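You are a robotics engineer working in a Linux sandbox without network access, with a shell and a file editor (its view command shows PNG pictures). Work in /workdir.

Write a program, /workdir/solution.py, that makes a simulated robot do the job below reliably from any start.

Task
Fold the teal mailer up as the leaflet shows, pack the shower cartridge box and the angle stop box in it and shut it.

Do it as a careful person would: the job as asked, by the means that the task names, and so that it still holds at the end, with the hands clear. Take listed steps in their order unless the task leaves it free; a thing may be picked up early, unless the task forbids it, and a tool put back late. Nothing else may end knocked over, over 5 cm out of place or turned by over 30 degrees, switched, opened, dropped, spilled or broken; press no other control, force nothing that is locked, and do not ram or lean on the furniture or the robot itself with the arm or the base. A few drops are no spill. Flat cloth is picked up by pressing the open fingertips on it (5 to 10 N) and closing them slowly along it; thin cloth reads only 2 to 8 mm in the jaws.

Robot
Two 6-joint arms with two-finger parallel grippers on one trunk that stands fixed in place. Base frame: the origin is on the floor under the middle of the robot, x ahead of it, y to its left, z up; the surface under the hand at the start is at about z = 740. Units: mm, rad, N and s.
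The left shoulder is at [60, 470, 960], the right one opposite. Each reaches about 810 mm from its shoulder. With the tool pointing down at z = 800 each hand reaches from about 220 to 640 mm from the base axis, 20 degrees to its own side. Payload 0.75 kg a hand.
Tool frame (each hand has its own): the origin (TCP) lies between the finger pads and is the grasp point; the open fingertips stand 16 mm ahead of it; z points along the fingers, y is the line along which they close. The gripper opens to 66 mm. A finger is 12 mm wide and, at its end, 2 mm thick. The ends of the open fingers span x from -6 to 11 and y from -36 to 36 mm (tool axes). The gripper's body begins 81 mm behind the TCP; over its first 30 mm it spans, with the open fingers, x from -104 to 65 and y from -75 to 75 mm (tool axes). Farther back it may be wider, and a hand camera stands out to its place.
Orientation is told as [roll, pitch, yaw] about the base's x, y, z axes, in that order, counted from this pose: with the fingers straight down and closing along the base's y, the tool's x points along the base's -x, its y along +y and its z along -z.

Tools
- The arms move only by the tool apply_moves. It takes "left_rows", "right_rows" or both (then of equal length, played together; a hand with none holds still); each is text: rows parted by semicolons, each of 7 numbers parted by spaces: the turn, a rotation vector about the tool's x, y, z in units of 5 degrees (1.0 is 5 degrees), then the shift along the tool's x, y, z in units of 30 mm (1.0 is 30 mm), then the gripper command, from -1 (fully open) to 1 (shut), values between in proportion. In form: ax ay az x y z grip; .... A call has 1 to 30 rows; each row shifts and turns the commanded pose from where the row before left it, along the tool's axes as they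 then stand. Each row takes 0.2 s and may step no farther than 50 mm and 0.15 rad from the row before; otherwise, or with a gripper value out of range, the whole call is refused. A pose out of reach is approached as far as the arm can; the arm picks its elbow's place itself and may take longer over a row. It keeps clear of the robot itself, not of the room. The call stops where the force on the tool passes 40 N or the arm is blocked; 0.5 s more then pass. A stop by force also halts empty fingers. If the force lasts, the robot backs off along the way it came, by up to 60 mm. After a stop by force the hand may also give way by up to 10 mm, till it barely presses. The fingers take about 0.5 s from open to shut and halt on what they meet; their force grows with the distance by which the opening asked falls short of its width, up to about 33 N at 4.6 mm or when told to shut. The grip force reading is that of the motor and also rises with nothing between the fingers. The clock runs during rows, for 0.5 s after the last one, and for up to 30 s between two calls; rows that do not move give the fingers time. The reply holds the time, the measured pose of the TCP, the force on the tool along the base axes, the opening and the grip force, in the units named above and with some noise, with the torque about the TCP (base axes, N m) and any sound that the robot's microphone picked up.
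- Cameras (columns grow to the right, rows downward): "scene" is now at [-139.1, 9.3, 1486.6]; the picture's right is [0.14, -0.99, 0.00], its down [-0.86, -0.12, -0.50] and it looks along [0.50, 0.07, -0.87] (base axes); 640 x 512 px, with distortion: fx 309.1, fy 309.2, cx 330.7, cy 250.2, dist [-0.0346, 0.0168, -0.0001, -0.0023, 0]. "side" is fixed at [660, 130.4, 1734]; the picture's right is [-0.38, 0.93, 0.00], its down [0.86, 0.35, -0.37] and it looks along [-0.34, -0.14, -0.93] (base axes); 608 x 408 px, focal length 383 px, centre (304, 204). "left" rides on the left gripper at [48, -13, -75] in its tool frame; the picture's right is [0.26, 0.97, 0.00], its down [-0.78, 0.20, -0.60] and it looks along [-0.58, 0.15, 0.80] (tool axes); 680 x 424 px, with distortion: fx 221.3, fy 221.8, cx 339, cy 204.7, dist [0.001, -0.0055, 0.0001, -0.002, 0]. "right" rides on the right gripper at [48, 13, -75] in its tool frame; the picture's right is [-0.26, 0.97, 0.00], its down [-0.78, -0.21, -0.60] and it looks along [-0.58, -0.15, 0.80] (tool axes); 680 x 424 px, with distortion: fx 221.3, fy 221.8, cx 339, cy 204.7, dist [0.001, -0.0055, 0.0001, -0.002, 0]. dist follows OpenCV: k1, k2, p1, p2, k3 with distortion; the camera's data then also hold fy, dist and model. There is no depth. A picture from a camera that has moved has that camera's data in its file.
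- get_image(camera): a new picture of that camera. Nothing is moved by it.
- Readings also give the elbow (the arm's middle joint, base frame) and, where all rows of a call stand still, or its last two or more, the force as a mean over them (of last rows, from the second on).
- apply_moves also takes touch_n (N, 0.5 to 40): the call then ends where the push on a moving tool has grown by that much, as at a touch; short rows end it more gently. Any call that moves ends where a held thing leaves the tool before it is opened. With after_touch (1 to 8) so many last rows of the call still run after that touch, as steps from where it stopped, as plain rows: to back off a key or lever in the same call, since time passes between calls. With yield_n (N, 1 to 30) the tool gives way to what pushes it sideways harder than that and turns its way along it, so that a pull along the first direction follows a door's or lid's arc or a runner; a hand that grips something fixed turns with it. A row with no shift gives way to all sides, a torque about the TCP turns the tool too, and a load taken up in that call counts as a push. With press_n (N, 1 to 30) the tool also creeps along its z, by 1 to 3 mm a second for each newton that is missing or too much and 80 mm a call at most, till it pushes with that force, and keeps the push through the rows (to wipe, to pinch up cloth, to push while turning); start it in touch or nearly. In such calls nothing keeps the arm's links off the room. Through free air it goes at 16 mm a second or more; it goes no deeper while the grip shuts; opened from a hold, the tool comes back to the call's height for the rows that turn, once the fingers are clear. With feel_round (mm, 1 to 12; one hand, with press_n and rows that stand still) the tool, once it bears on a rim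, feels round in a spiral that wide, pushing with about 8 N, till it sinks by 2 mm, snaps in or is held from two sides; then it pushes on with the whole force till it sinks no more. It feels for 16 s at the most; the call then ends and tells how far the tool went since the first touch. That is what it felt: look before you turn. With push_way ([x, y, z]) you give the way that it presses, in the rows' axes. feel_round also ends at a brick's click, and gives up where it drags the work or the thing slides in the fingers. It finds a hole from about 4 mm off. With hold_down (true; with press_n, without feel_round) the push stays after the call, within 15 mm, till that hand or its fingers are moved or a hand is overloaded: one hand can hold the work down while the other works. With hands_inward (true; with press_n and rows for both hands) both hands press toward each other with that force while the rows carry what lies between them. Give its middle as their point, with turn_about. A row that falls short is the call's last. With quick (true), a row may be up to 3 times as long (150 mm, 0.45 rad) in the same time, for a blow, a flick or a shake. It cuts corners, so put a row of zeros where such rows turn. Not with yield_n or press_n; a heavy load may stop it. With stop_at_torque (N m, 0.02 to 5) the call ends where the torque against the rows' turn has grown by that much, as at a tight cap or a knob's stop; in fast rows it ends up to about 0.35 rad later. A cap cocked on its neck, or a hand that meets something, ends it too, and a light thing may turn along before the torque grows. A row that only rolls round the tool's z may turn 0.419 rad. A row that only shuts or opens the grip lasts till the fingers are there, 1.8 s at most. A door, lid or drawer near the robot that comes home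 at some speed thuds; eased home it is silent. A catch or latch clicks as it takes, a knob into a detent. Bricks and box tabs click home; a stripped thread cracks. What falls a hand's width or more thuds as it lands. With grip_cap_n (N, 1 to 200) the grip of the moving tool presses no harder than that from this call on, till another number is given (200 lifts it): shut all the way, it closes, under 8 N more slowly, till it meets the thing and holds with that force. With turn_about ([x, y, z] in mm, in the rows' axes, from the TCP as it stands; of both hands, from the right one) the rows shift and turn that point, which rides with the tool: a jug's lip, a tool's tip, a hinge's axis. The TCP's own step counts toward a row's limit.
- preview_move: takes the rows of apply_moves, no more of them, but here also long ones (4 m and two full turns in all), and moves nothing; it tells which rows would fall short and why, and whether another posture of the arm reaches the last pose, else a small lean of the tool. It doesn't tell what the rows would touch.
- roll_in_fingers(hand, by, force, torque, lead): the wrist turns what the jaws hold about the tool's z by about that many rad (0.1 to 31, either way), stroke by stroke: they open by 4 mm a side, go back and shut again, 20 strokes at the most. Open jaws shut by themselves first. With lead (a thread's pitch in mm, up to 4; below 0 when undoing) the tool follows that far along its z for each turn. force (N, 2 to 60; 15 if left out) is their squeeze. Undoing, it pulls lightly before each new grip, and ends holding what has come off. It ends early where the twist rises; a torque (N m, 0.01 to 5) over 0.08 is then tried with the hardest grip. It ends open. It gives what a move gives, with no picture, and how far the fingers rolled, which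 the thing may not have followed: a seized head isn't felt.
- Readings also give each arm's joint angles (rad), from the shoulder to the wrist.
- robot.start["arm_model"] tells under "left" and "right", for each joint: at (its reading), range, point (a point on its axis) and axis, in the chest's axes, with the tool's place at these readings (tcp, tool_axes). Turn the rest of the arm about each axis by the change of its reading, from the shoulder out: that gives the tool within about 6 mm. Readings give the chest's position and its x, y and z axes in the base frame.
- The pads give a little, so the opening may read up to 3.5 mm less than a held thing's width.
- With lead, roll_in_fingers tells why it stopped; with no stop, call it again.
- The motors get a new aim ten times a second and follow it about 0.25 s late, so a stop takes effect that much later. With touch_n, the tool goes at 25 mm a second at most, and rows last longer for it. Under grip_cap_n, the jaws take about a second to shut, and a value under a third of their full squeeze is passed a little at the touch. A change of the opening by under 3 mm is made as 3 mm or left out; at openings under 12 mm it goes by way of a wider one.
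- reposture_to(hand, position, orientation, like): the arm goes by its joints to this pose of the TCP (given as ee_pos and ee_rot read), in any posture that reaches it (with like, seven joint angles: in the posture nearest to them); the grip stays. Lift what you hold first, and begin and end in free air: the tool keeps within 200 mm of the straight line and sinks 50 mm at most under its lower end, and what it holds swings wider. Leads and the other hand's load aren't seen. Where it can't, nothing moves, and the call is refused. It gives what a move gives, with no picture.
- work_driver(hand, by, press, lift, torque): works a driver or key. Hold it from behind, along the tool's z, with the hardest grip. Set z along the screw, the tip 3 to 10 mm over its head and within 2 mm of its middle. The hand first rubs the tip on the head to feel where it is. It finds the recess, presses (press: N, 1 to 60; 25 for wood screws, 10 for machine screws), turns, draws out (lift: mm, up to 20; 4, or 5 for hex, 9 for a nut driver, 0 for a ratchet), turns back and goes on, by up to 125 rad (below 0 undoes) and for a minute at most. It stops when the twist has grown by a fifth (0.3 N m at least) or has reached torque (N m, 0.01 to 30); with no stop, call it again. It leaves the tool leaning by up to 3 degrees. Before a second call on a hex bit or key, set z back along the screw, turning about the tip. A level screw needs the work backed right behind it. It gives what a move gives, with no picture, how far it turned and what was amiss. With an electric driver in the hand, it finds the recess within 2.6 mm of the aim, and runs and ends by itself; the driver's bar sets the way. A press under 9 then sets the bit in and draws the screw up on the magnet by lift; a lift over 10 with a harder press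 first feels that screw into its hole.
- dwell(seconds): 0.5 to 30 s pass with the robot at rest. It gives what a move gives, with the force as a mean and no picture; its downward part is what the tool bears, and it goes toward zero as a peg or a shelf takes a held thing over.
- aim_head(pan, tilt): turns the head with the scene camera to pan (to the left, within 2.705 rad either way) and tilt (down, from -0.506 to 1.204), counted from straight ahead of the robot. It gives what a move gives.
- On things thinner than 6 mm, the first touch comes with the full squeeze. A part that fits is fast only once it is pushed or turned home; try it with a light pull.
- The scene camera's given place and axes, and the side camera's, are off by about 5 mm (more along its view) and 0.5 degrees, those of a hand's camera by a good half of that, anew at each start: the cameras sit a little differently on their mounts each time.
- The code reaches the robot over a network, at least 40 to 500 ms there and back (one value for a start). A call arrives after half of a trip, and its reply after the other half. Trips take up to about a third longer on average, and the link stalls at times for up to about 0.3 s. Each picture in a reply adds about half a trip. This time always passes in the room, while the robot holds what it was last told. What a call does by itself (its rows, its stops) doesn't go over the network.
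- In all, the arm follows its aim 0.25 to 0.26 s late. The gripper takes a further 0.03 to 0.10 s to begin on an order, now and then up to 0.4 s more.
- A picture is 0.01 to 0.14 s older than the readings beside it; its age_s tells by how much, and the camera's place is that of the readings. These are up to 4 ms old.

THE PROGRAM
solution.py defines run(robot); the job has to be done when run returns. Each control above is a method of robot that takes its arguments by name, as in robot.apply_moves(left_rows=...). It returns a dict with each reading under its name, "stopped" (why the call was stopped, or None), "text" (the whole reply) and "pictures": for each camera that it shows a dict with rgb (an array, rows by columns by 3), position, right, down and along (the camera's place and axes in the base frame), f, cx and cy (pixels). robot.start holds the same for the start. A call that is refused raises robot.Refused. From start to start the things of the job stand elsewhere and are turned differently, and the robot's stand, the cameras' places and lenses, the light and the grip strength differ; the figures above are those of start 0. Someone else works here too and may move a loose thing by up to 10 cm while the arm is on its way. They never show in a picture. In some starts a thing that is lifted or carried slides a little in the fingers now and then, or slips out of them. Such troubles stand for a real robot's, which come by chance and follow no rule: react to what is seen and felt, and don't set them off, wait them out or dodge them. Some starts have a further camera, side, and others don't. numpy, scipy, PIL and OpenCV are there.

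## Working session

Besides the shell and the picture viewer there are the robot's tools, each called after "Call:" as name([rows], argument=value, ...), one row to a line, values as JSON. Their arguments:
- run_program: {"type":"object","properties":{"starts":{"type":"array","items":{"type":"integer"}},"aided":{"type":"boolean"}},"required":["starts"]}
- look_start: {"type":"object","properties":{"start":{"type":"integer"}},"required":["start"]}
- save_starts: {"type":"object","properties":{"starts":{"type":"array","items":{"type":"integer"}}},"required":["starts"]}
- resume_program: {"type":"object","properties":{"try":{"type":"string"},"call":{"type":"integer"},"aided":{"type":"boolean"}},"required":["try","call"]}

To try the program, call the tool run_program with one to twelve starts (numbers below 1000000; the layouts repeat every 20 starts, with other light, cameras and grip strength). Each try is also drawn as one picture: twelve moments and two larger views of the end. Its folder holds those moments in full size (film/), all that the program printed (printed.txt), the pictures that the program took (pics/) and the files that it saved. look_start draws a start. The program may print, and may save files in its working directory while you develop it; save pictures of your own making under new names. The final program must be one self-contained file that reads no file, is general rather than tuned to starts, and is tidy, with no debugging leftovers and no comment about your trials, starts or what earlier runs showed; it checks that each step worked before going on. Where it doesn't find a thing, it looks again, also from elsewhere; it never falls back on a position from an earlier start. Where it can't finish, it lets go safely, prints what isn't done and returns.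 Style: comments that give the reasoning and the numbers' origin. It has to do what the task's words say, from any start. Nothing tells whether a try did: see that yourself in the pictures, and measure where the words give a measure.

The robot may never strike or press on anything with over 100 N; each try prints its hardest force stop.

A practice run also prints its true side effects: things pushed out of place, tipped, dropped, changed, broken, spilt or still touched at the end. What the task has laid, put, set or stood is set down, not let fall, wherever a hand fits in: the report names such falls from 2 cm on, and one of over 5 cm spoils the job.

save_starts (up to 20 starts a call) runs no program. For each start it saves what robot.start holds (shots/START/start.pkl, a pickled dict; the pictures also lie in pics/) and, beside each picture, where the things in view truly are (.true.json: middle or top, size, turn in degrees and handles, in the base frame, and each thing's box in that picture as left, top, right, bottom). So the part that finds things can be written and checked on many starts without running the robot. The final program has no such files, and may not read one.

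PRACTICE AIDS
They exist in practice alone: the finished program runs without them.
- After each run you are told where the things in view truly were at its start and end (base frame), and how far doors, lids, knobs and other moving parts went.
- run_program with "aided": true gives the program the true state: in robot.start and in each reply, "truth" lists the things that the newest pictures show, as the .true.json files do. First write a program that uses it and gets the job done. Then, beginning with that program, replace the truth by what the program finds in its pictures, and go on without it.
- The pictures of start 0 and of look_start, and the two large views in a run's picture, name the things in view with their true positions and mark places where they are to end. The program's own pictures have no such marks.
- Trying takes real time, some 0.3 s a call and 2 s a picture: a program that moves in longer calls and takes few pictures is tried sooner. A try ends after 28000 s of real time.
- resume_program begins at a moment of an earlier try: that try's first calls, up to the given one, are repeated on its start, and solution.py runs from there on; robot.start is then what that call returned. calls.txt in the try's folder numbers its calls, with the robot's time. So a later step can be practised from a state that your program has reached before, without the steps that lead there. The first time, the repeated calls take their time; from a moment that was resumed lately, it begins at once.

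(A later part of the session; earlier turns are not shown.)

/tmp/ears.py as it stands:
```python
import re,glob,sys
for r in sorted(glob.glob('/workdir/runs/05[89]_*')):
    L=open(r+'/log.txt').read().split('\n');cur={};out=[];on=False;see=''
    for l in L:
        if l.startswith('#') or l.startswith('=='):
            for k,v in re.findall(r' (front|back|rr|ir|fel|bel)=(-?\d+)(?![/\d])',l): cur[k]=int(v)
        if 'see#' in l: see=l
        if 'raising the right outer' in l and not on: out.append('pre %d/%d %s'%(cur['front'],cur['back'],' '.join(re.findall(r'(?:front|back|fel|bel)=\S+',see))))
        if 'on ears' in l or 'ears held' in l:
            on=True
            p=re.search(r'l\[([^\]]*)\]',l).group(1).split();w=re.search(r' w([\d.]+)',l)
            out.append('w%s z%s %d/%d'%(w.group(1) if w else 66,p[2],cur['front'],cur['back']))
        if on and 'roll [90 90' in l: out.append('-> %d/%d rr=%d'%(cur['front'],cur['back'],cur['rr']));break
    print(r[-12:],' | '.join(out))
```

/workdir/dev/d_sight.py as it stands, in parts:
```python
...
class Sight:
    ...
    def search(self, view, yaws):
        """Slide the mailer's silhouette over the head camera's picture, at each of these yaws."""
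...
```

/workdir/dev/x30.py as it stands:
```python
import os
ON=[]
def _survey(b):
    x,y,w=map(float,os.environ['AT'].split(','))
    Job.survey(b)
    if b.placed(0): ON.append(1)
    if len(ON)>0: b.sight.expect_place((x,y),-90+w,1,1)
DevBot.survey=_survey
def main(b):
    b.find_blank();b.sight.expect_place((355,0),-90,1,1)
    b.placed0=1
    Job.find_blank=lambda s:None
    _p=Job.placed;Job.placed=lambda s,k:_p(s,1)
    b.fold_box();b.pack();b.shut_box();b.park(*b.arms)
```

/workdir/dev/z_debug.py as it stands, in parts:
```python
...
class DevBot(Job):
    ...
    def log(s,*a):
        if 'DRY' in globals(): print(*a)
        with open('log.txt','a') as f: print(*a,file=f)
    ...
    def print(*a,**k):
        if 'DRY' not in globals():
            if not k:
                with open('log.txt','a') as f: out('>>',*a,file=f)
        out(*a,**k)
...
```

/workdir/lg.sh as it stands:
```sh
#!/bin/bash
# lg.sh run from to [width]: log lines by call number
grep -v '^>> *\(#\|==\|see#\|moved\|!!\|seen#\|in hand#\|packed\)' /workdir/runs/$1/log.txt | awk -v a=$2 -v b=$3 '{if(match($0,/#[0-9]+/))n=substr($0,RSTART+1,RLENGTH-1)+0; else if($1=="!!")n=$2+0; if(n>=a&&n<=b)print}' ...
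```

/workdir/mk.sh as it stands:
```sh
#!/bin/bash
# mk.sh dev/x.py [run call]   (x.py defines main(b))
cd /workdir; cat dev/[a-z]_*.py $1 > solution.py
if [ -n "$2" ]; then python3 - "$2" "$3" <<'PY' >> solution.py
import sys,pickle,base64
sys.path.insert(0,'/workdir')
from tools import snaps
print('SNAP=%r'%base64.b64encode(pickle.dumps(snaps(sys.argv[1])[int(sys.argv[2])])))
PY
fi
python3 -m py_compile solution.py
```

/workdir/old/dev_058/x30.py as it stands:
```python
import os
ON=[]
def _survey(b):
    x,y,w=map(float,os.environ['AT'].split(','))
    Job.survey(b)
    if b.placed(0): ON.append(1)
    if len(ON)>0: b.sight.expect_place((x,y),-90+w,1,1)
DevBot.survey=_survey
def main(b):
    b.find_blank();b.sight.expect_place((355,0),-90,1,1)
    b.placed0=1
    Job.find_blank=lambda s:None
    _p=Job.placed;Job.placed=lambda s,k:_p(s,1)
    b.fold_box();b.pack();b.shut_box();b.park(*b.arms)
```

```bash
cd /workdir && ./lg.sh 059_start310 296 470 170 | grep -E '^==|ears held|roll \[|see#|low|on ears' | cut -c1-170; cat corners.sh; grep -h 'moved' runs/05[5-9]_*/log.txt | grep -v '^>>' | wc -l
```

```text
 see#300 slr 568 0.91 d(0.1 -5.2 -0.0) ir=7/12
== #300 raising the right outer wall: or=54 rr=1 ir=12 back=72 (365 12 741 y-93 t0)
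#305 on ears l[-92.4 1.9 50.4] e[-1.3 -0. -2.5] F[-3 -3 13] front=78 fel=87 bel=87
#306 ears held l[-92.2 1.9 49.9] e[-1.1 0.5 -2.1] F[-3 -1 14] w59.3 back=76 front=80 M=(365 12 742 y-93 t0)
#307 ears held l[-91.8 0.9 48.9] e[-0.8 -0.1 -2.] F[-2 -2 13] w51.8 lid=0 back=81 front=82 fel=86 M=(365 12 741 y-93 t0)
#312 roll [90. 11.4 16.7] r[111.9 -22.1 74.3] e[0.3 0.9 -2.6] F[5 -1 2] l[-91.6 0.7 49.] e[-0.5 -0.2 -2.] F[-3 -2 14] w52.1 or=90 rr=9 ir=20 back=82 fer=90 fel=87 M=(365 
#313 ears held l[-91.5 0.6 48.] e[-0.4 0.1 -2.] F[-3 -1 16] w44.9 ber=91 rr=10 back=86 front=86 fer=91 fel=86 M=(365 12 741 y-93 t0)
#314 ears held l[-91.6 0.2 46.4] e[-0.6 0.2 -2.6] F[0 1 11] w35.8 wr=-4 ber=90 ir=21 back=92 front=91 fer=90 bel=86 M=(365 12 742 y-93 t0)
#315 roll [90 90 25] r[78.5 -21.2 35.4] e[1.4 1.8 -3.] F[3 -2 2] w38.2 l[-91.5 0.6 46.3] e[-0.4 0.6 -2.8] F[0 0 12] w35.0 wr=-3 or=87 rr=17 ir=111 front=92 fer=89 M=(365 
#316 roll [90 97 50] r[80.7 -20.4 29.7] e[-1.1 2.6 1.6] F[8 -4 8] w29.3 l[-91.5 0.6 46.2] e[-0.4 0.5 -2.9] F[2 3 11] w35.0 ber=89 or=89 rr=6 lid=-5 ir=136
#317 low r[78.7 -21.6 14.2] e[0.7 1.4 -2.5] F[6 -2 3] w36.7 or=86 lid=-1 ir=128
 see#333 slr 528 0.87 d(-0.3 -5.4 -0.8) ber=66/89 ir=75/78 back=79/92 front=82/92 fer=72/86 fel=87/79
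== #333 rolling the right inner wall in: wr=-1 ber=89 rr=5 lid=-1 ir=78 back=92 front=92 fel=79 ol=1 bel=81 (362 7 741 y-92 t0)
#338 on ears l[-93.6 0.2 49.5] e[-1.4 -1. -2.1] F[-3 -4 13] w54.5 back=80 front=82 bel=82 M=(361 6 742 y-93 t0)
#339 ears held l[-92.8 0.4 48.7] e[-0.6 -0.5 -2.3] F[-2 -3 12] w49.9 back=82 front=83 M=(361 6 741 y-93 t0)
#343 roll [90. 16.2 85.] r[83.4 -22.7 44.8] e[4.2 0.3 -5.5] F[5 -2 1] w53.3 l[-92.3 0.3 48.6] e[-0.1 -0.6 -2.4] F[0 -1 10] w49.9 or=70 rr=6 fel=80 bel=83 M=(361 6 742 y-9
#344 ears held l[-92.3 0.1 48.2] e[-0.2 -0.5 -2.2] F[0 1 11] w46.8 or=73 rr=2 ir=82 back=85 front=84 fel=79 M=(361 6 741 y-93 t0)
#345 ears held l[-92.7 -0.1 47.3] e[-0.5 -0.5 -2.5] F[1 2 11] w40.8 back=88 front=88 fer=88 bel=82
#346 ears held l[-92.7 -0.8 46.7] e[-0.6 -0.9 -2.4] F[1 1 11] w36.2 or=74 back=92 front=89
#347 roll [90. 90. 87.] r[89. -22.7 21.1] e[-0.2 0.3 -1.6] F[-5 2 0] w43.7 l[-92.7 -1. 46.6] e[-0.5 -1.1 -2.4] F[0 0 12] w36.2 or=73 rr=8 ir=103 fel=78
#348 roll [90 97 50] r[83.1 -23.2 24.6] e[1.3 -0.2 -3.5] F[6 -2 1] w43.7 l[-93. -0.9 46.6] e[-0.8 -1. -2.4] F[-2 0 14] w36.2 or=78 ir=97 fel=79 M=(361 6 742 y-93 t1)
#350 low r[74.5 -23. 16.2] e[-3.5 0. -0.6] F[0 1 3] w42.7 or=85 rr=6 ir=101 back=89 front=86 fer=89 fel=78 bel=79 M=(362 8 741 y-93 t0)
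 see#366 slr 532 0.87 d(0.2 -5.5 -0.1) ber=67/89 rr=12/6 ir=69/78 back=79/90 front=82/85 fer=72/86 fel=85/75
== #366 rolling the right inner wall in: wr=-2 rr=6 back=90 front=85 fel=75 bel=78 (361 9 741 y-93 t0)
#370 on ears l[-94.2 -0.4 48.8] e[-1.2 -1.5 -2.8] F[-3 -4 15] w54.5 back=80 front=82 fel=76 bel=80
#371 ears held l[-93.7 -0.5 48.3] e[-0.7 -1.4 -2.6] F[-2 -3 15] w50.9 back=82 front=83 fel=77 bel=81
#375 roll [90. 22.3 79.4] r[83.4 -23.7 46.7] e[4.5 -0.7 -3.1] F[5 -2 1] w50.6 l[-93.3 -0.5 48.4] e[-0.3 -1.4 -2.6] F[-2 -3 14] w50.9 or=71 back=83 fel=78
#376 ears held l[-92.8 -0.4 48.] e[0.2 -1.1 -2.3] F[-2 -2 15] w47.5 or=74 rr=1 ir=82 back=84 front=86 fer=87 bel=82
#377 ears held l[-93.1 -0.8 47.2] e[-0.1 -1.1 -2.5] F[-2 -1 14] w40.6 back=89 front=89 fer=88 bel=80 M=(361 9 742 y-93 t0)
#378 ears held l[-93.2 -1. 46.5] e[-0.2 -1.2 -2.6] F[-1 1 14] w36.0 back=92 front=91 fer=89 fel=77 M=(361 9 741 y-93 t0)
#379 roll [90. 90. 81.4] r[88.4 -22.6 24.7] e[0.7 0.4 1.3] F[-3 1 2] w44.9 l[-93.1 -1.2 46.4] e[-0.1 -1.3 -2.7] F[-1 1 16] w35.8 or=72 rr=8 ir=107 fer=88 fel=78
#380 roll [90 97 50] r[83.6 -22.6 26.7] e[1.7 0.4 -1.4] F[5 -2 0] w44.6 l[-93.1 -1.2 46.4] e[-0.1 -1.3 -2.7] F[-4 0 16] w35.8 or=77 ir=103 fer=89 M=(361 9 742 y-93 t0)
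#381 low r[78.3 -21.8 19.3] e[0.2 1.2 2.6] F[6 -4 4] w43.4 or=83 rr=7 ir=99 M=(361 9 741 y-93 t0)
 see#397 slr 531 0.92 d(-0.2 -5.7 -0.1) ber=68/89 ir=75/78 back=81/92 front=82/91 fer=73/86 wl=-4/0
== #397 rolling the right inner wall in: back=92 front=91 fel=78 bel=81 (362 9 741 y-93 t0)
#400 on ears l[-93.6 1.1 49.4] e[0.2 1. -1.9] F[-4 -7 16] w52.1 back=78 front=82 bel=84 M=(362 9 742 y-93 t0)
#401 ears held l[-93.5 1.4 49.1] e[0.4 1.4 -1.7] F[-1 -3 14] w48.2 back=80 front=83
#405 roll [90. 16.4 85.4] r[83.7 -22.4 45.8] e[4.5 0.6 -4.2] F[5 -3 1] w53.3 l[-93.1 0.9 49.] e[0.8 0.9 -1.8] F[-2 -3 14] w48.5 or=69 back=81 front=82 M=(362 8 741 y-93 t
#406 ears held l[-92.9 1.4 48.3] e[1. 1.4 -1.9] F[-1 -3 12] w44.9 or=72 rr=4 ir=80 back=83 front=84
#407 ears held l[-93.1 1.1 47.7] e[0.8 1.2 -2.] F[0 -3 12] w40.6 back=86 front=86 fer=87 bel=83
#408 ears held l[-93.4 1.3 47.3] e[0.5 1.4 -1.8] F[-2 -2 14] w37.0 back=88 front=88 fer=88
#409 roll [90. 90. 87.4] r[89.6 -21.2 24.2] e[0.3 1.8 1.5] F[-4 3 1] w44.6 l[-93.3 1.5 47.3] e[0.6 1.6 -1.8] F[-1 -2 13] w36.7 or=71 rr=8 ir=106 fer=87
#410 roll [90 97 50] r[84. -21.8 26.4] e[2.1 1.2 -1.8] F[5 -3 0] w44.4 l[-93.1 1.6 47.3] e[0.7 1.6 -1.8] F[-1 -2 14] w37.0 or=76 ir=100 fer=88 fel=79 bel=84 M=(362 9 742 
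#411 low r[78.9 -22.2 17.3] e[0.8 0.8 0.6] F[6 -3 4] w42.7 or=82 ir=104 fer=89 M=(362 9 741 y-93 t0)
 see#427 slr 531 0.93 d(0.3 -5.2 -0.2) ber=68/87 back=81/88 front=82/88 fer=73/86 wl=-4/0
== #427 rolling the right inner wall in: ber=87 back=88 front=88 fel=79 bel=83 (362 8 741 y-93 t0)
#!/bin/bash
cd /workdir; ./mk.sh dev/x30.py; A="$*"
for at in $A; do echo $at; done | OMP_NUM_THREADS=1 xargs -P 2 -I{} sh -c 'AT={} python3 dry.py 5 > /tmp/dry_{}.txt 2>&1'
for at in $A; do echo "--- $at"; grep -E "deck|leaflet|hands|table|wrist|dry ok|Error|REFUSED|line" /tmp/dry_$at.txt | cut -c1-260 | tail -7; done
411
```

```bash
cd /workdir && python3 - <<'E'
import glob,re,numpy as np
for r in sorted(glob.glob('runs/05[5-9]_*')):
    L=open(r+'/log.txt').read().split('\n');seen=set()
    for i,l in enumerate(L):
        m=re.search(r'moved (\d+) (\D+) \[(.*?)\] \[(.*?)\] (\S+) (\S+)',l)
        if m and m.group(1) not in seen:
            seen.add(m.group(1));a,b=(np.array(eval(m.group(k))) for k in(3,4))
            nxt=next((x for x in L[i:] if x.startswith('==')),'')
            if np.linalg.norm(a-b)>25 and not(m.group(2)=='teal mailer' and 'placing' in nxt): print(r[5:8],r[-3:],m.group(1),m.group(2)[:6],a,b,m.group(5),m.group(6),nxt[:50])
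E
```

```text
055 rt0 128 teal m [351.   7. 742.] [376.   5. 785.] -92.0 -92.0 == #145 lifting the back wall: front=79 or=1 back=
055 rt0 129 teal m [376.   5. 785.] [358.   6. 764.] -92.0 -92.0 == #145 lifting the back wall: front=79 or=1 back=
055 t11 139 teal m [362.   6. 741.] [393.   9. 787.] -87.0 -86.0 == #157 lifting the back wall: back=24 (363 9 742 
055 t11 140 teal m [393.   9. 787.] [371.   8. 764.] -86.0 -86.0 == #157 lifting the back wall: back=24 (363 9 742 
055 t17 160 teal m [355.   1. 742.] [379.   0. 785.] -91.0 -91.0 == #176 lifting the back wall: back=22 or=1 (353 3
055 t17 161 teal m [379.   0. 785.] [361.   0. 763.] -91.0 -91.0 == #176 lifting the back wall: back=22 or=1 (353 3
055 t17 419 shower [544. 337. 757.] [539. 339. 846.] 106.0 106.0 == #437 shower cartridge box [-32.1   1.9  20. ] 1
055 t17 421 shower [539. 340. 846.] [349. 181. 852.] 106.0 87.0 == #437 shower cartridge box [-32.1   1.9  20. ] 1
055 t17 422 shower [349. 181. 852.] [353.  23. 809.] 87.0 87.0 == #437 shower cartridge box [-32.1   1.9  20. ] 1
055 t17 426 shower [353.  21. 809.] [352.  22. 774.] 87.0 88.0 == #437 shower cartridge box [-32.1   1.9  20. ] 1
055 t17 445 angle  [ 372. -316.  756.] [ 371. -316.  846.] 59.0 60.0 == #464 angle stop box [46.  -2.2 19. ] 270 0:  (3
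055 t17 447 angle  [ 371. -316.  846.] [ 325. -202.  848.] 60.0 177.0 == #464 angle stop box [46.  -2.2 19. ] 270 0:  (3
055 t17 448 angle  [ 325. -202.  848.] [340. -60. 801.] 177.0 178.0 == #464 angle stop box [46.  -2.2 19. ] 270 0:  (3
055 t17 453 angle  [342. -57. 804.] [342. -55. 775.] 177.0 177.0 == #464 angle stop box [46.  -2.2 19. ] 270 0:  (3
055 rt3 150 teal m [367.  -1. 741.] [396.  -1. 787.] -89.0 -88.0 == #167 lifting the back wall: back=4 (370 -1 742 
055 rt3 151 teal m [396.  -1. 787.] [374.  -1. 765.] -88.0 -88.0 == #167 lifting the back wall: back=4 (370 -1 742 
055 rt3 176 teal m [370.  -1. 750.] [407.   0. 791.] -89.0 -89.0 == #194 lifting the back wall: rl=1 wl=1 back=16 i
055 rt3 177 teal m [407.   0. 791.] [381.  -1. 773.] -89.0 -89.0 == #194 lifting the back wall: rl=1 wl=1 back=16 i
055 rt3 179 teal m [381.   1. 773.] [370.   0. 750.] -89.0 -89.0 == #194 lifting the back wall: rl=1 wl=1 back=16 i
055 rt8 118 teal m [375.   4. 741.] [403.   6. 787.] -87.0 -87.0 == #134 lifting the back wall: back=24 (379 3 742 
055 rt8 119 teal m [403.   6. 787.] [382.   5. 764.] -87.0 -86.0 == #134 lifting the back wall: back=24 (379 3 742 
057 200 182 teal m [361.   8. 741.] [388.   8. 786.] -91.0 -90.0 == #196 lifting the back wall: or=1 back=24 (360 9
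057 200 183 teal m [388.   8. 786.] [368.   8. 765.] -90.0 -90.0 == #196 lifting the back wall: or=1 back=24 (360 9
057 200 300 teal m [358.  15. 741.] [379.  45. 742.] -93.0 -98.0 == #318 rolling the right inner wall in: fel=85 ol
057 201 149 teal m [364.  -6. 742.] [362.  -6. 787.] -91.0 -91.0 == #155 lifting the front wall: front=22 or=1 ber=
057 201 150 teal m [362.  -6. 787.] [351.  12. 742.] -91.0 -83.0 == #155 lifting the front wall: front=22 or=1 ber=
057 202 202 teal m [355.   3. 742.] [380.   2. 785.] -90.0 -89.0 == #214 lifting the back wall: back=23 (354 3 742 
057 202 203 teal m [380.   2. 785.] [362.   2. 764.] -89.0 -89.0 == #214 lifting the back wall: back=23 (354 3 742 
057 202 487 teal m [343.   8. 742.] [390.  -3. 741.] -101.0 -96.0 == #509 folding the left wing: rr=95 ir=84 front=8
057 203 185 teal m [363.   0. 741.] [390.   1. 786.] -89.0 -88.0 == #197 lifting the back wall: back=4 or=1 (363 2 
057 203 186 teal m [390.   1. 786.] [370.   0. 764.] -88.0 -89.0 == #197 lifting the back wall: back=4 or=1 (363 2 
057 203 206 teal m [363.   3. 750.] [397.   2. 790.] -90.0 -90.0 == #220 lifting the back wall: back=28 rl=1 il=1 (
057 203 207 teal m [397.   2. 790.] [373.   2. 772.] -90.0 -90.0 == #220 lifting the back wall: back=28 rl=1 il=1 (
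057 203 209 teal m [374.   3. 773.] [361.   6. 751.] -90.0 -90.0 == #220 lifting the back wall: back=28 rl=1 il=1 (
057 203 326 teal m [359.   9. 741.] [376.  33. 741.] -89.0 -92.0 == #344 rolling the right inner wall in: wr=-1 fro
057 203 498 teal m [354.   9. 742.] [392.   2. 742.] -98.0 -83.0 == #519 folding the left wing: tuck=-5 wr=92 lid=2
057 203 506 teal m [406.  -4. 744.] [424. -33. 742.] -89.0 -97.0 == #519 folding the left wing: tuck=-5 wr=92 lid=2
057 204 184 teal m [366.   5. 742.] [392.   5. 785.] -89.0 -88.0 == #197 lifting the back wall: or=1 back=22 (364 6
057 204 185 teal m [392.   5. 785.] [373.   5. 763.] -88.0 -88.0 == #197 lifting the back wall: or=1 back=22 (364 6
057 204 300 teal m [360.  12. 741.] [376.  37. 741.] -90.0 -94.0 == #319 rolling the right inner wall in: ber=87 rr
057 207 262 teal m [360.   2. 741.] [387.   2. 785.] -89.0 -88.0 == #274 lifting the back wall: or=1 back=22 (362 4
057 207 263 teal m [387.   2. 785.] [369.   1. 764.] -88.0 -88.0 == #274 lifting the back wall: or=1 back=22 (362 4
057 207 379 teal m [356.  10. 741.] [372.  36. 741.] -90.0 -93.0 == #399 rolling the right inner wall in: wl=0 bel=
057 208 140 teal m [365.   5. 741.] [392.   5. 786.] -90.0 -89.0 == #153 lifting the back wall: or=1 back=23 (365 5
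057 208 141 teal m [392.   5. 786.] [373.   5. 764.] -89.0 -89.0 == #153 lifting the back wall: or=1 back=23 (365 5
057 210 196 teal m [357.   6. 741.] [355.   7. 801.] -91.0 -91.0 == #204 raising the front wall: front=77 fer=-1 fe
057 210 197 teal m [355.   7. 801.] [332. 144. 847.] -91.0 -156.0 == #204 raising the front wall: front=77 fer=-1 fe
057 210 201 teal m [333. 145. 847.] [327. 153. 742.] -156.0 -165.0 == #204 raising the front wall: front=77 fer=-1 fe
057 211 175 teal m [363.   3. 741.] [389.   3. 785.] -90.0 -89.0 == #188 lifting the back wall: back=22 or=1 (363 3
057 211 176 teal m [389.   3. 785.] [371.   3. 765.] -89.0 -89.0 == #188 lifting the back wall: back=22 or=1 (363 3
057 213 67 angle  [ 561. -306.  756.] [ 508. -350.  756.] 40.0 36.0 == #88 putting the angle stop box aside:  M=(390 5
057 213 257 teal m [358.   5. 741.] [383.   4. 785.] -90.0 -89.0 == #272 lifting the back wall: back=22 or=1 (356 2
057 213 258 teal m [383.   4. 785.] [365.   4. 766.] -89.0 -89.0 == #272 lifting the back wall: back=22 or=1 (356 2
057 213 379 teal m [353.   3. 741.] [373.  31. 741.] -93.0 -97.0 == #397 rolling the right inner wall in: lid=-1 wl
057 214 205 teal m [363.   5. 742.] [390.   4. 786.] -91.0 -90.0 == #217 lifting the back wall: back=23 (362 6 742 
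057 214 206 teal m [390.   4. 786.] [370.   4. 765.] -90.0 -90.0 == #217 lifting the back wall: back=23 (362 6 742 
057 214 321 teal m [361.  13. 741.] [379.  40. 741.] -92.0 -95.0 == #341 rolling the right inner wall in: bel=77 li
057 216 196 teal m [369.  -5. 741.] [397.  -3. 786.] -90.0 -89.0 == #208 lifting the back wall: or=1 back=23 (369 -
057 216 197 teal m [397.  -3. 786.] [377.  -4. 764.] -89.0 -88.0 == #208 lifting the back wall: or=1 back=23 (369 -
057 216 312 teal m [362.   3. 741.] [380.  34. 741.] -94.0 -99.0 == #330 rolling the right inner wall in: rr=36 or=
057 216 431 shower [508. 324. 757.] [508. 354. 757.] -177.0 -178.0 == #437 raising the left outer wall: ol=0 (384 30 
058 200 184 teal m [359.   3. 742.] [386.   3. 785.] -90.0 -89.0 == #196 lifting the back wall: or=1 back=23 (362 2
058 200 185 teal m [386.   3. 785.] [367.   2. 765.] -89.0 -89.0 == #196 lifting the back wall: or=1 back=23 (362 2
058 201 181 teal m [356.   7. 756.] [363.  -1. 795.] -84.0 -85.0 == #189 raising the front wall: rl=1 ol=0 il=1 fro
058 201 182 teal m [363.  -1. 795.] [340. 125. 878.] -85.0 -144.0 == #189 raising the front wall: rl=1 ol=0 il=1 fro
058 201 186 teal m [340. 125. 878.] [339. 164. 742.] -144.0 -157.0 == #189 raising the front wall: rl=1 ol=0 il=1 fro
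058 201 195 teal m [338. 167. 742.] [350.  75. 743.] -157.0 -119.0 == #204 putting the mailer back:  (355 1 742 y-90 
058 201 196 teal m [350.  75. 743.] [359.   4. 743.] -119.0 -90.0 == #204 putting the mailer back:  (355 1 742 y-90 
058 201 212 teal m [355.   1. 742.] [383.   2. 786.] -90.0 -88.0 == #226 lifting the back wall: back=23 (356 2 742 
058 201 213 teal m [383.   2. 786.] [363.   2. 764.] -88.0 -89.0 == #226 lifting the back wall: back=23 (356 2 742 
058 204 193 teal m [358.   0. 741.] [383.   0. 785.] -90.0 -89.0 == #206 lifting the back wall: back=22 (358 0 742 
058 204 194 teal m [383.   0. 785.] [365.   0. 763.] -89.0 -89.0 == #206 lifting the back wall: back=22 (358 0 742 
058 205 280 teal m [355.   1. 742.] [382.   1. 786.] -89.0 -88.0 == #293 lifting the back wall: back=23 (355 -1 742
058 205 281 teal m [382.   1. 786.] [362.   1. 765.] -88.0 -88.0 == #293 lifting the back wall: back=23 (355 -1 742
058 206 159 teal m [357.  15. 757.] [361.   5. 795.] -79.0 -81.0 == #167 raising the front wall: bel=1 ol=0 rl=1 il
058 206 160 teal m [361.   5. 795.] [344. 123. 879.] -81.0 -139.0 == #167 raising the front wall: bel=1 ol=0 rl=1 il
058 206 164 teal m [344. 124. 879.] [377. 168. 742.] -140.0 -153.0 == #167 raising the front wall: bel=1 ol=0 rl=1 il
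058 206 173 teal m [379. 167. 741.] [371.  45. 742.] -153.0 -150.0 == #180 putting the mailer back:  (367 -10 742 y-1
058 206 174 teal m [371.  45. 742.] [367. -10. 742.] -150.0 -148.0 == #180 putting the mailer back:  (367 -10 742 y-1
058 206 187 teal m [367.  -8. 741.] [340. -27. 742.] -147.0 -101.0 == #193 putting the mailer back: fel=-1 front=15 (
058 206 198 teal m [338. -30. 742.] [363.   6. 742.] -94.0 -90.0 == #203 putting the mailer back: front=16 (365 7 7
058 206 235 teal m [367.   6. 742.] [394.   7. 786.] -88.0 -87.0 == #249 lifting the back wall: back=24 or=1 (370 4
058 206 236 teal m [394.   7. 786.] [374.   6. 765.] -87.0 -87.0 == #249 lifting the back wall: back=24 or=1 (370 4
058 209 172 teal m [358.  -3. 777.] [359.  -2. 742.] -89.0 -90.0 == #177 lifting the front wall: fel=1 ber=1 ol=0 f
058 209 209 teal m [360.  -3. 742.] [386.  -3. 785.] -90.0 -88.0 == #223 lifting the back wall: back=22 (360 -3 742
058 209 210 teal m [386.  -3. 785.] [368.  -4. 764.] -88.0 -88.0 == #223 lifting the back wall: back=22 (360 -3 742
058 212 246 teal m [362.   3. 742.] [389.   4. 787.] -88.0 -87.0 == #258 lifting the back wall: back=24 (362 5 742 
058 212 247 teal m [389.   4. 787.] [368.   3. 765.] -87.0 -87.0 == #258 lifting the back wall: back=24 (362 5 742 
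058 213 241 teal m [364.   3. 741.] [390.   4. 786.] -87.0 -87.0 == #255 lifting the back wall: back=23 or=1 (362 5
058 213 242 teal m [390.   4. 786.] [370.   3. 764.] -87.0 -87.0 == #255 lifting the back wall: back=23 or=1 (362 5
058 215 196 teal m [367.  -6. 742.] [395.  -3. 787.] -86.0 -86.0 == #208 lifting the back wall: back=24 or=1 (367 -
058 215 197 teal m [395.  -3. 787.] [374.  -4. 765.] -86.0 -86.0 == #208 lifting the back wall: back=24 or=1 (367 -
058 217 68 angle  [ 351. -317.  756.] [ 316. -318.  756.] 59.0 59.0 == #89 putting the angle stop box aside:  M=(425 -
058 217 69 angle  [ 316. -318.  756.] [ 291. -319.  756.] 59.0 60.0 == #89 putting the angle stop box aside:  M=(425 -
058 217 221 teal m [354.  -2. 742.] [380.  -2. 786.] -90.0 -90.0 == #233 lifting the back wall: back=23 (355 -2 742
058 217 222 teal m [380.  -2. 786.] [361.  -2. 764.] -90.0 -89.0 == #233 lifting the back wall: back=23 (355 -2 742
058 218 212 teal m [393.  -2. 742.] [364.  -2. 742.] -68.0 -89.0 == #217 putting the mailer back:  (364 -3 742 y-89
058 218 245 teal m [357.   9. 742.] [383.  11. 785.] -88.0 -86.0 == #258 lifting the back wall: back=22 (361 12 742
058 218 246 teal m [383.  11. 785.] [365.  10. 765.] -86.0 -87.0 == #258 lifting the back wall: back=22 (361 12 742
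058 219 66 angle  [ 505. -302.  756.] [ 544. -382.  756.] 28.0 27.0 == #92 putting the angle stop box aside:  M=(430 -
058 219 209 teal m [359.   0. 742.] [386.   1. 786.] -86.0 -85.0 == #222 lifting the back wall: back=22 or=1 (360 0
058 219 210 teal m [386.   1. 786.] [366.   0. 764.] -85.0 -85.0 == #222 lifting the back wall: back=22 or=1 (360 0
059 200 174 teal m [360.   4. 741.] [387.   4. 786.] -92.0 -91.0 == #187 lifting the back wall: or=1 back=24 (361 4
059 200 175 teal m [387.   4. 786.] [367.   4. 764.] -91.0 -91.0 == #187 lifting the back wall: or=1 back=24 (361 4
059 201 192 teal m [359.  -5. 741.] [385.  -4. 786.] -88.0 -88.0 == #205 lifting the back wall: back=23 or=1 (360 -
059 201 193 teal m [385.  -4. 786.] [365.  -4. 764.] -88.0 -88.0 == #205 lifting the back wall: back=23 or=1 (360 -
059 201 221 teal m [325.  -2. 742.] [356.  -1. 742.] -109.0 -90.0 == #226 putting the mailer back: back=72 (356 -2 7
059 206 199 teal m [366.   1. 741.] [392.   0. 786.] -90.0 -89.0 == #211 lifting the back wall: back=23 front=81 (3
059 206 200 teal m [392.   0. 786.] [373.   0. 765.] -89.0 -89.0 == #211 lifting the back wall: back=23 front=81 (3
059 206 220 teal m [320.  -2. 742.] [294.  21. 741.] -109.0 -120.0 == #223 raising the back wall: bel=1 lid=1 back=43
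059 206 227 teal m [294.  21. 742.] [361.   1. 742.] -120.0 -90.0 == #232 putting the mailer back: back=41 front=80 
059 206 465 angle  [ 499. -374.  756.] [ 576. -383.  756.] -180.0 178.0 == #495 packing the angle stop box:  (355 2 741 y-
059 218 221 teal m [356.   0. 741.] [384.  -1. 786.] -93.0 -92.0 == #235 lifting the back wall: back=23 or=1 (358 -
059 218 222 teal m [384.  -1. 786.] [365.  -1. 765.] -92.0 -92.0 == #235 lifting the back wall: back=23 or=1 (358 -
059 302 294 teal m [348.  -1. 741.] [373.   0. 784.] -89.0 -88.0 == #307 lifting the back wall: or=1 back=21 (347 4
059 302 295 teal m [373.   0. 784.] [356.  -1. 764.] -88.0 -88.0 == #307 lifting the back wall: or=1 back=21 (347 4
059 302 822 teal m [367. -10. 742.] [341.  -1. 742.] -97.0 -92.0 == #827 putting the mailer back: lid=39 (345 -1 74
059 303 205 teal m [362.  -1. 741.] [388.   0. 787.] -90.0 -90.0 == #218 lifting the back wall: front=80 back=4 (36
059 303 206 teal m [388.   0. 787.] [368.   0. 766.] -90.0 -90.0 == #218 lifting the back wall: front=80 back=4 (36
059 303 229 teal m [361.   0. 750.] [396.  -1. 790.] -91.0 -91.0 == #243 lifting the back wall: back=23 rl=1 il=1 b
059 303 230 teal m [396.  -1. 790.] [371.  -1. 772.] -91.0 -91.0 == #243 lifting the back wall: back=23 rl=1 il=1 b
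059 303 232 teal m [371.  -1. 772.] [359.   0. 750.] -91.0 -91.0 == #243 lifting the back wall: back=23 rl=1 il=1 b
059 307 220 teal m [354.  -5. 742.] [382.  -4. 786.] -89.0 -88.0 == #232 lifting the back wall: or=1 back=23 (355 -
059 307 221 teal m [382.  -4. 786.] [362.  -5. 765.] -88.0 -88.0 == #232 lifting the back wall: or=1 back=23 (355 -
059 308 143 teal m [371.   0. 741.] [398.   1. 786.] -90.0 -89.0 == #155 lifting the back wall: front=80 back=22 (3
059 308 144 teal m [398.   1. 786.] [379.   0. 764.] -89.0 -89.0 == #155 lifting the back wall: front=80 back=22 (3
059 310 45 shower [567. 285. 757.] [513. 211. 757.] -104.0 -105.0 == #68 putting the shower cartridge box aside: M=(
059 310 194 teal m [363.   8. 741.] [391.   8. 787.] -90.0 -90.0 == #208 lifting the back wall: back=24 (366 6 742 
059 310 195 teal m [391.   8. 787.] [370.   8. 765.] -90.0 -90.0 == #208 lifting the back wall: back=24 (366 6 742 
059 311 207 teal m [361.  -2. 741.] [389.   0. 787.] -88.0 -87.0 == #219 lifting the back wall: or=1 back=24 (363 -
059 311 208 teal m [389.   0. 787.] [369.  -1. 764.] -87.0 -87.0 == #219 lifting the back wall: or=1 back=24 (363 -
059 314 203 teal m [356.  -2. 742.] [383.  -2. 785.] -89.0 -89.0 == #215 lifting the back wall: back=23 or=1 (358 -
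059 314 204 teal m [383.  -2. 785.] [363.  -3. 764.] -89.0 -89.0 == #215 lifting the back wall: back=23 or=1 (358 -
059 314 546 teal m [336. -14. 742.] [311. -17. 742.] -82.0 -75.0 == #558 shutting the lid: lid=11 tuck=56 back=91 (
059 314 630 teal m [270. -34. 742.] [281. -18. 758.] -57.0 -54.0 == #638 shutting the lid: lid=13 back=90 rl=94 (30
059 314 635 teal m [289.  -8. 770.] [301.   2. 742.] -52.0 -51.0 == #638 shutting the lid: lid=13 back=90 rl=94 (30
059 314 970 teal m [317.  13. 741.] [332. -22. 741.] -62.0 -66.0 == #976 shutting the lid: lid=51 front=90 (333 -25
```

```bash
cd /workdir && python3 /tmp/ears.py | grep 058 | awk -F'|' '{print $1,"|",$(NF-1),"|",$NF}' | cut -c1-140; ./lg.sh 059_start201 206 217 230 | cut -c1-200;  ./lg.sh 059_start206 212 223 230 | cut -c1-200; ./lg.sh 059_start200 188 199 230 | cut -c1-200
```

```text
058_start200 pre 76/72   |  w31.3 z45.5 92/92  |  -> 92/92 rr=68
058_start201 pre 76/71   |  w29.8 z45.2 91/90  |  -> 91/90 rr=92
058_start204 pre 76/73   |  w30.2 z45.7 93/92  |  -> 92/91 rr=67
058_start205 pre 76/70   |  w30.2 z45.3 92/91  |  -> 92/90 rr=68
058_start206 pre 73/72 fel=91/88  |  w28.0 z45. 92/91  |  -> 92/91 rr=71
058_start209 pre 76/69 fel=90/88  |  w28.3 z45.7 91/90  |  -> 91/91 rr=91
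058_start212 pre 70/72   |  w26.2 z45.5 93/92  |  -> 92/92 rr=22
058_start213 pre 69/73   |  w26.8 z46.1 93/91  |  -> 92/90 rr=68
058_start215 pre 70/70   |  w25.5 z44.1 92/92  |  -> 92/92 rr=70
058_start217 pre 77/72   |  w30.1 z45.2 93/90  |  -> 92/91 rr=73
058_start218 pre 80/72   |  w30.0 z45.7 89/90  |  -> 90/90 rr=91
058_start219 pre 72/70   |  w26.4 z44.8 93/91  |  -> 92/90 rr=71
#208 push 57 r[71.4 111.2 99.] e[3.4 4.8 -2.2] F[-1 6 -4] l[-113.9 -16.4 2.4] e[-1.3 1.3 -0.6] F[1 -1 19] w30.0 ol=3 back=53 lid=5 wr=6 M=(357 -5 746 y-90 t3)
#209 push 95 r[70.3 41.3 102.] e[2.3 5.1 0.2] F[-1 5 -3] l[-113.9 -16.1 2.4] e[-1.4 1.6 -0.6] F[0 0 19] w30.0 bel=-1 ol=0 back=84 lid=6 wr=1 M=(347 -7 742 y-94 t0)
#210 push 133 r[67.3 -8.8 65.8] e[-0.7 3.8 2.5] F[-1 2 4] l[-113.4 -15.3 2.5] e[-0.9 2.5 -0.5] F[1 1 18] w30.0 lid=5 M=(347 -7 741 y-94 t0)
#211 held r[67.3 -12.6 62.5] e[-0.7 0. -0.8] F[-1 1 3] lid=4 or=0
#212 back r[68.6 106.3 100.6] e[0.6 2.1 0.1] F[1 -4 2] l[-114.3 -18. 2.3] e[-1.7 -0.3 -0.7] F[0 0 20] w30.0 back=75 lid=1 M=(347 -7 742 y-94 t0)
#213 back 
 moved 214 teal mailer [347.0, -7.0, 742.0] [323.0, -2.0, 741.0] -94.0 -108.0
 see#217 slr 510 0.97 d(0.7 0.2 -0.3)
== #217 raising the back wall: bel=-1 back=75 lid=1 wr=2 (323 -2 741 y-108 t0)
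 moved 221 teal mailer [325.0, -2.0, 742.0] [356.0, -1.0, 742.0] -109.0 -90.0
#214 push 57 r[72.8 110. 99.9] e[4.8 4.1 -1.5] F[-1 7 -4] l[-112.4 -17.6 2.4] e[-0. -1.3 -0.6] F[0 -1 18] w30.4 lid=5 back=52 ol=3 wr=4 M=(360 0 746 y-93 t3)
 moved 215 teal mailer [360.0, 0.0, 746.0] [339.0, -3.0, 742.0] -93.0 -101.0
#215 push 95 r[76.3 42.8 100.3] e[8.3 6.8 -1.4] F[0 6 -3] l[-112.6 -17.3 2.5] e[-0.3 -1. -0.5] F[1 1 16] w30.4 lid=6 back=70 ol=0 wr=1 M=(339 -3 742 y-101 t1)
 moved 216 teal mailer [339.0, -3.0, 742.0] [322.0, -2.0, 741.0] -101.0 -108.0
#216 push 133 r[76.9 -1.1 62.1] e[8.9 11.5 -1.2] F[0 4 3] l[-112.5 -16.7 2.5] e[-0.2 -0.4 -0.5] F[0 1 18] w30.4 lid=4 back=80 M=(322 -2 741 y-108 t0)
#217 held r[76.9 -5.1 59.3] e[8.9 7.5 -4.] F[1 3 2] back=81 M=(321 -2 741 y-109 t0)
#218 back r[71.5 105.8 100.4] e[3.5 1.5 -0.2] F[2 -5 2] l[-112.6 -17.7 2.5] e[-0.3 -1.4 -0.5] F[0 -1 19] w30.4 bel=1 lid=1 back=43 M=(320 -2 742 y-109 t0)
#219 back 
 moved 220 teal mailer [320.0, -2.0, 742.0] [294.0, 21.0, 741.0] -109.0 -120.0
 see#223 slr 374 0.93 d(-2.6 -0.7 -0.4)
== #223 raising the back wall: bel=1 lid=1 back=43 wr=1 (294 21 741 y-120 t0)
 moved 227 teal mailer [294.0, 21.0, 742.0] [361.0, 1.0, 742.0] -120.0 -90.0
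#190 push 57 r[71.8 110.7 102.5] e[3.8 5.3 1.] F[-2 7 -3] l[-113.9 -19.4 2.7] e[0.6 -2.3 -0.3] F[0 -3 20] w30.1 ol=2 back=56 wr=6 lid=6 M=(359 4 745 y-93 t2)
#191 push 95 r[69.9 39.4 105.8] e[1.9 3.6 4.2] F[-1 5 -3] l[-114.1 -18.8 2.6] e[0.4 -1.7 -0.4] F[-1 -2 18] w30.1 ol=0 wr=2 lid=7 M=(355 3 742 y-95 t0)
#192 push 133 r[66.7 -10.3 65.9] e[-1.3 2.2 2.5] F[-1 2 4] l[-114. -17.6 2.7] e[0.5 -0.5 -0.3] F[0 0 19] w30.1 or=0 lid=6 M=(355 3 741 y-95 t0)
#193 held r[67.8 -13.7 62.7] e[-0.2 -1.2 -0.7] F[-1 1 3] bel=-2 ber=-2 lid=5
#194 back r[69.4 106.6 101.8] e[1.4 2.2 1.4] F[2 -4 2] l[-113.9 -18.3 2.5] e[0.6 -1.2 -0.5] F[0 1 20] w30.1 bel=-1 back=79 ber=-1 lid=1 M=(355 3 742 y-95 t0)
#195 back 
 see#199 slr 538 0.96 d(3.1 -1.2 0.4) tuck=4/0
== #199 raising the back wall: bel=-1 back=79 ber=-1 wr=2 lid=1 (355 3 742 y-95 t0)
```

```bash
cd /workdir && ./lg.sh 059_start307 362 400 230 | cut -c1-230; grep -h 'see#' runs/059_start*/log.txt | awk '{print $4}' | sort | uniq -c | head -20; for s in 200 218 303 307 308; do grep -E 'see#|^==' runs/059_start$s/log.txt | tail -12 | grep -B1 -E 'wing|lid:' | grep -v '^--' | cut -c1-120 | sed "s/^/$s/"; done
```

```text
#363 pinch w56.7/57.9 F19 | 9:il=4 rl=5 ol=0 M=(353 4 742 y-92 t0) w-1 18:il=9 rl=9 w-1 27:il=14 rl=13 w-1 36:il=3 rl=0 fel=98 M=(353 3 742 y-92 t0) w-13 fel=87 M=(354 -3 741 y-91 t0)
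 see#367 slr 524 0.95 d(0.4 4.4 0.0) rr=89/82 ir=90/97 il=-1/3
== #367 lifting the edge of the left side: il=3 fel=87 (354 -3 741 y-91 t0)
!! 376 apply_moves stopped in row 2 (left hand): the force on the tool passed its limit a 
>> lifting the edge of the left side: stopped in row 2 (left hand): the force on the tool passed its limit at 40 N (the readings are from after the stop); the commanded pose is now the measured one
 see#384 slr 526 0.94 d(0.5 4.3 0.3) rr=89/82 ir=90/97 il=1/7
== #384 lifting the edge of the left side: il=7 rl=0 (354 -8 742 y-91 t0)
#395 pinch w56.4/57.9 F16 | 9:il=12 rl=4 M=(354 -6 742 y-91 t0) w-2 18:il=18 rl=7 w-2 27:il=26 rl=8 M=(354 -7 742 y-91 t0) w-6 36:il=39 rl=2 w-10 il=15 rl=0 M=(355 -13 742 y-90 t0)
 see#399 slr 541 0.95 d(0.4 4.0 -0.0) rr=89/82 ir=90/97 il=9/15 fel=89/87
== #399 lifting the edge of the left side: il=15 (355 -13 742 y-90 t0)
      1 0.31
      1 0.64
      1 0.65
      1 0.66
      4 0.67
      1 0.68
      3 0.69
      3 0.70
      3 0.71
      5 0.72
      5 0.73
      4 0.74
      4 0.75
      3 0.76
      4 0.77
      3 0.78
      4 0.79
      3 0.80
     12 0.81
     15 0.82
200   see#459 slr 437 0.87 d(2.9 -1.2 0.4)
200== #459 folding the right wing: wr=91 tuck=-5 (351 8 742 y-95 t0)
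200   see#479 slr 445 0.84 d(2.3 -2.8 -0.2) wr=105/91
200== #479 folding the left wing: front=90 wl=91 tuck=-6 (351 8 742 y-94 t0)
200   see#500 slr 393 0.69 d(1.9 -3.3 0.1) wr=104/91 tuck=53/49
200== #500 shutting the lid: back=90 lid=1 tuck=49 (353 7 742 y-96 t0)
200   see#523 slr 349 0.68 d(0.4 -0.9 0.8) wr=104/91
200== #523 shutting the lid: ir=85 rr=94 back=91 lid=48 (353 7 741 y-96 t0)
200   see#561 slr 334 0.73 d(1.0 -0.8 0.6) wr=104/91
200== #561 shutting the lid: front=89 ir=84 rr=95 lid=91 tuck=88 (354 6 742 y-96 t0)
218   see#529 slr 413 0.81 d(2.4 2.7 0.4) wr=109/91
218== #529 folding the right wing: tuck=-6 lid=-2 wr=91 (350 -1 742 y-95 t0)
218   see#554 slr 428 0.82 d(2.1 2.0 0.7) wr=109/91
218== #554 folding the left wing: tuck=-8 lid=-1 wl=91 front=90 (350 -1 741 y-95 t0)
218   see#579 slr 350 0.67 d(1.9 1.9 0.2) tuck=47/50 wr=109/91
218== #579 shutting the lid: tuck=50 lid=1 back=90 (352 -2 742 y-96 t0)
218   see#602 slr 355 0.71 d(1.4 3.0 1.4) wr=109/91
218== #602 shutting the lid: lid=47 wl=90 back=91 rr=94 ir=85 (350 1 741 y-96 t0)
218   see#644 slr 379 0.74 d(2.6 2.5 0.9) tuck=78/91 lid=108/89 wr=109/91
218== #644 shutting the lid: tuck=91 lid=89 rr=95 ir=84 front=89 (357 -3 741 y-100 t0)
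303   see#678 slr 382 0.89 d(-4.3 -0.4 0.3) tuck=107/88 lid=87/92
303== #678 shutting the lid: tuck=88 lid=92 back=91 (364 5 741 y-90 t0)
303   see#697 slr 338 0.79 d(-4.1 0.2 0.4) tuck=108/88 lid=88/92
303== #697 shutting the lid:  (364 5 741 y-90 t0)
303   see#716 slr 357 0.85 d(-4.6 -0.4 0.4) tuck=108/88 lid=88/92
303== #716 shutting the lid:  (365 4 741 y-90 t0)
303   see#734 slr 377 0.89 d(-4.2 -0.5 -0.6) tuck=109/88 lid=88/92
303== #734 shutting the lid:  (365 4 741 y-89 t0)
303   see#752 slr 373 0.89 d(-4.2 -0.3 -0.6) tuck=110/88 lid=88/92
303== #752 shutting the lid:  (365 4 741 y-89 t0)
303   see#770 slr 386 0.92 d(-4.3 -0.7 0.4) tuck=111/88
303== #770 shutting the lid:  (365 4 741 y-90 t0)
307   see#549 slr 423 0.85 d(0.7 4.5 -0.1) tuck=1/-6
307== #549 folding the right wing: wr=91 back=89 tuck=-6 il=84 rl=95 ol=90 (351 -10 742 y-89 t0)
307   see#570 slr 437 0.88 d(0.3 4.5 0.2)
307== #570 folding the left wing: rr=95 ir=84 tuck=-7 wl=91 (351 -10 742 y-89 t0)
307   see#592 slr 390 0.84 d(0.7 3.7 0.4)
307== #592 shutting the lid: lid=2 back=90 tuck=50 (353 -11 742 y-91 t0)
307   see#615 slr 354 0.77 d(-0.4 3.8 0.3)
307== #615 shutting the lid: lid=49 back=91 (352 -11 742 y-90 t0)
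307   see#653 slr 347 0.83 d(0.5 4.0 0.3) lid=108/91 tuck=84/88
307== #653 shutting the lid: rr=94 ir=85 lid=91 tuck=88 front=89 (353 -10 741 y-91 t0)
308   see#422 slr 406 0.78 d(-5.4 3.7 -0.1) tuck=1/-7
308== #422 folding the right wing: wr=91 tuck=-7 (362 2 742 y-95 t0)
308   see#442 slr 456 0.92 d(-5.8 2.2 -0.0) wr=95/91
308== #442 folding the left wing: or=90 rr=95 ir=84 wl=91 (361 2 742 y-94 t0)
308   see#463 slr 400 0.81 d(-5.6 2.0 0.2) wr=95/91
308== #463 shutting the lid: back=90 lid=1 tuck=51 (363 0 742 y-96 t0)
308   see#486 slr 369 0.72 d(-7.1 1.5 -0.7) wr=95/91
308== #486 shutting the lid: rr=94 ir=85 back=91 lid=46 (360 3 741 y-93 t0)
308   see#530 slr 382 0.93 d(-5.9 2.1 0.4) wr=95/91 lid=108/89 tuck=84/91
308== #530 shutting the lid: front=89 lid=89 tuck=91 (360 3 741 y-94 t0)
```

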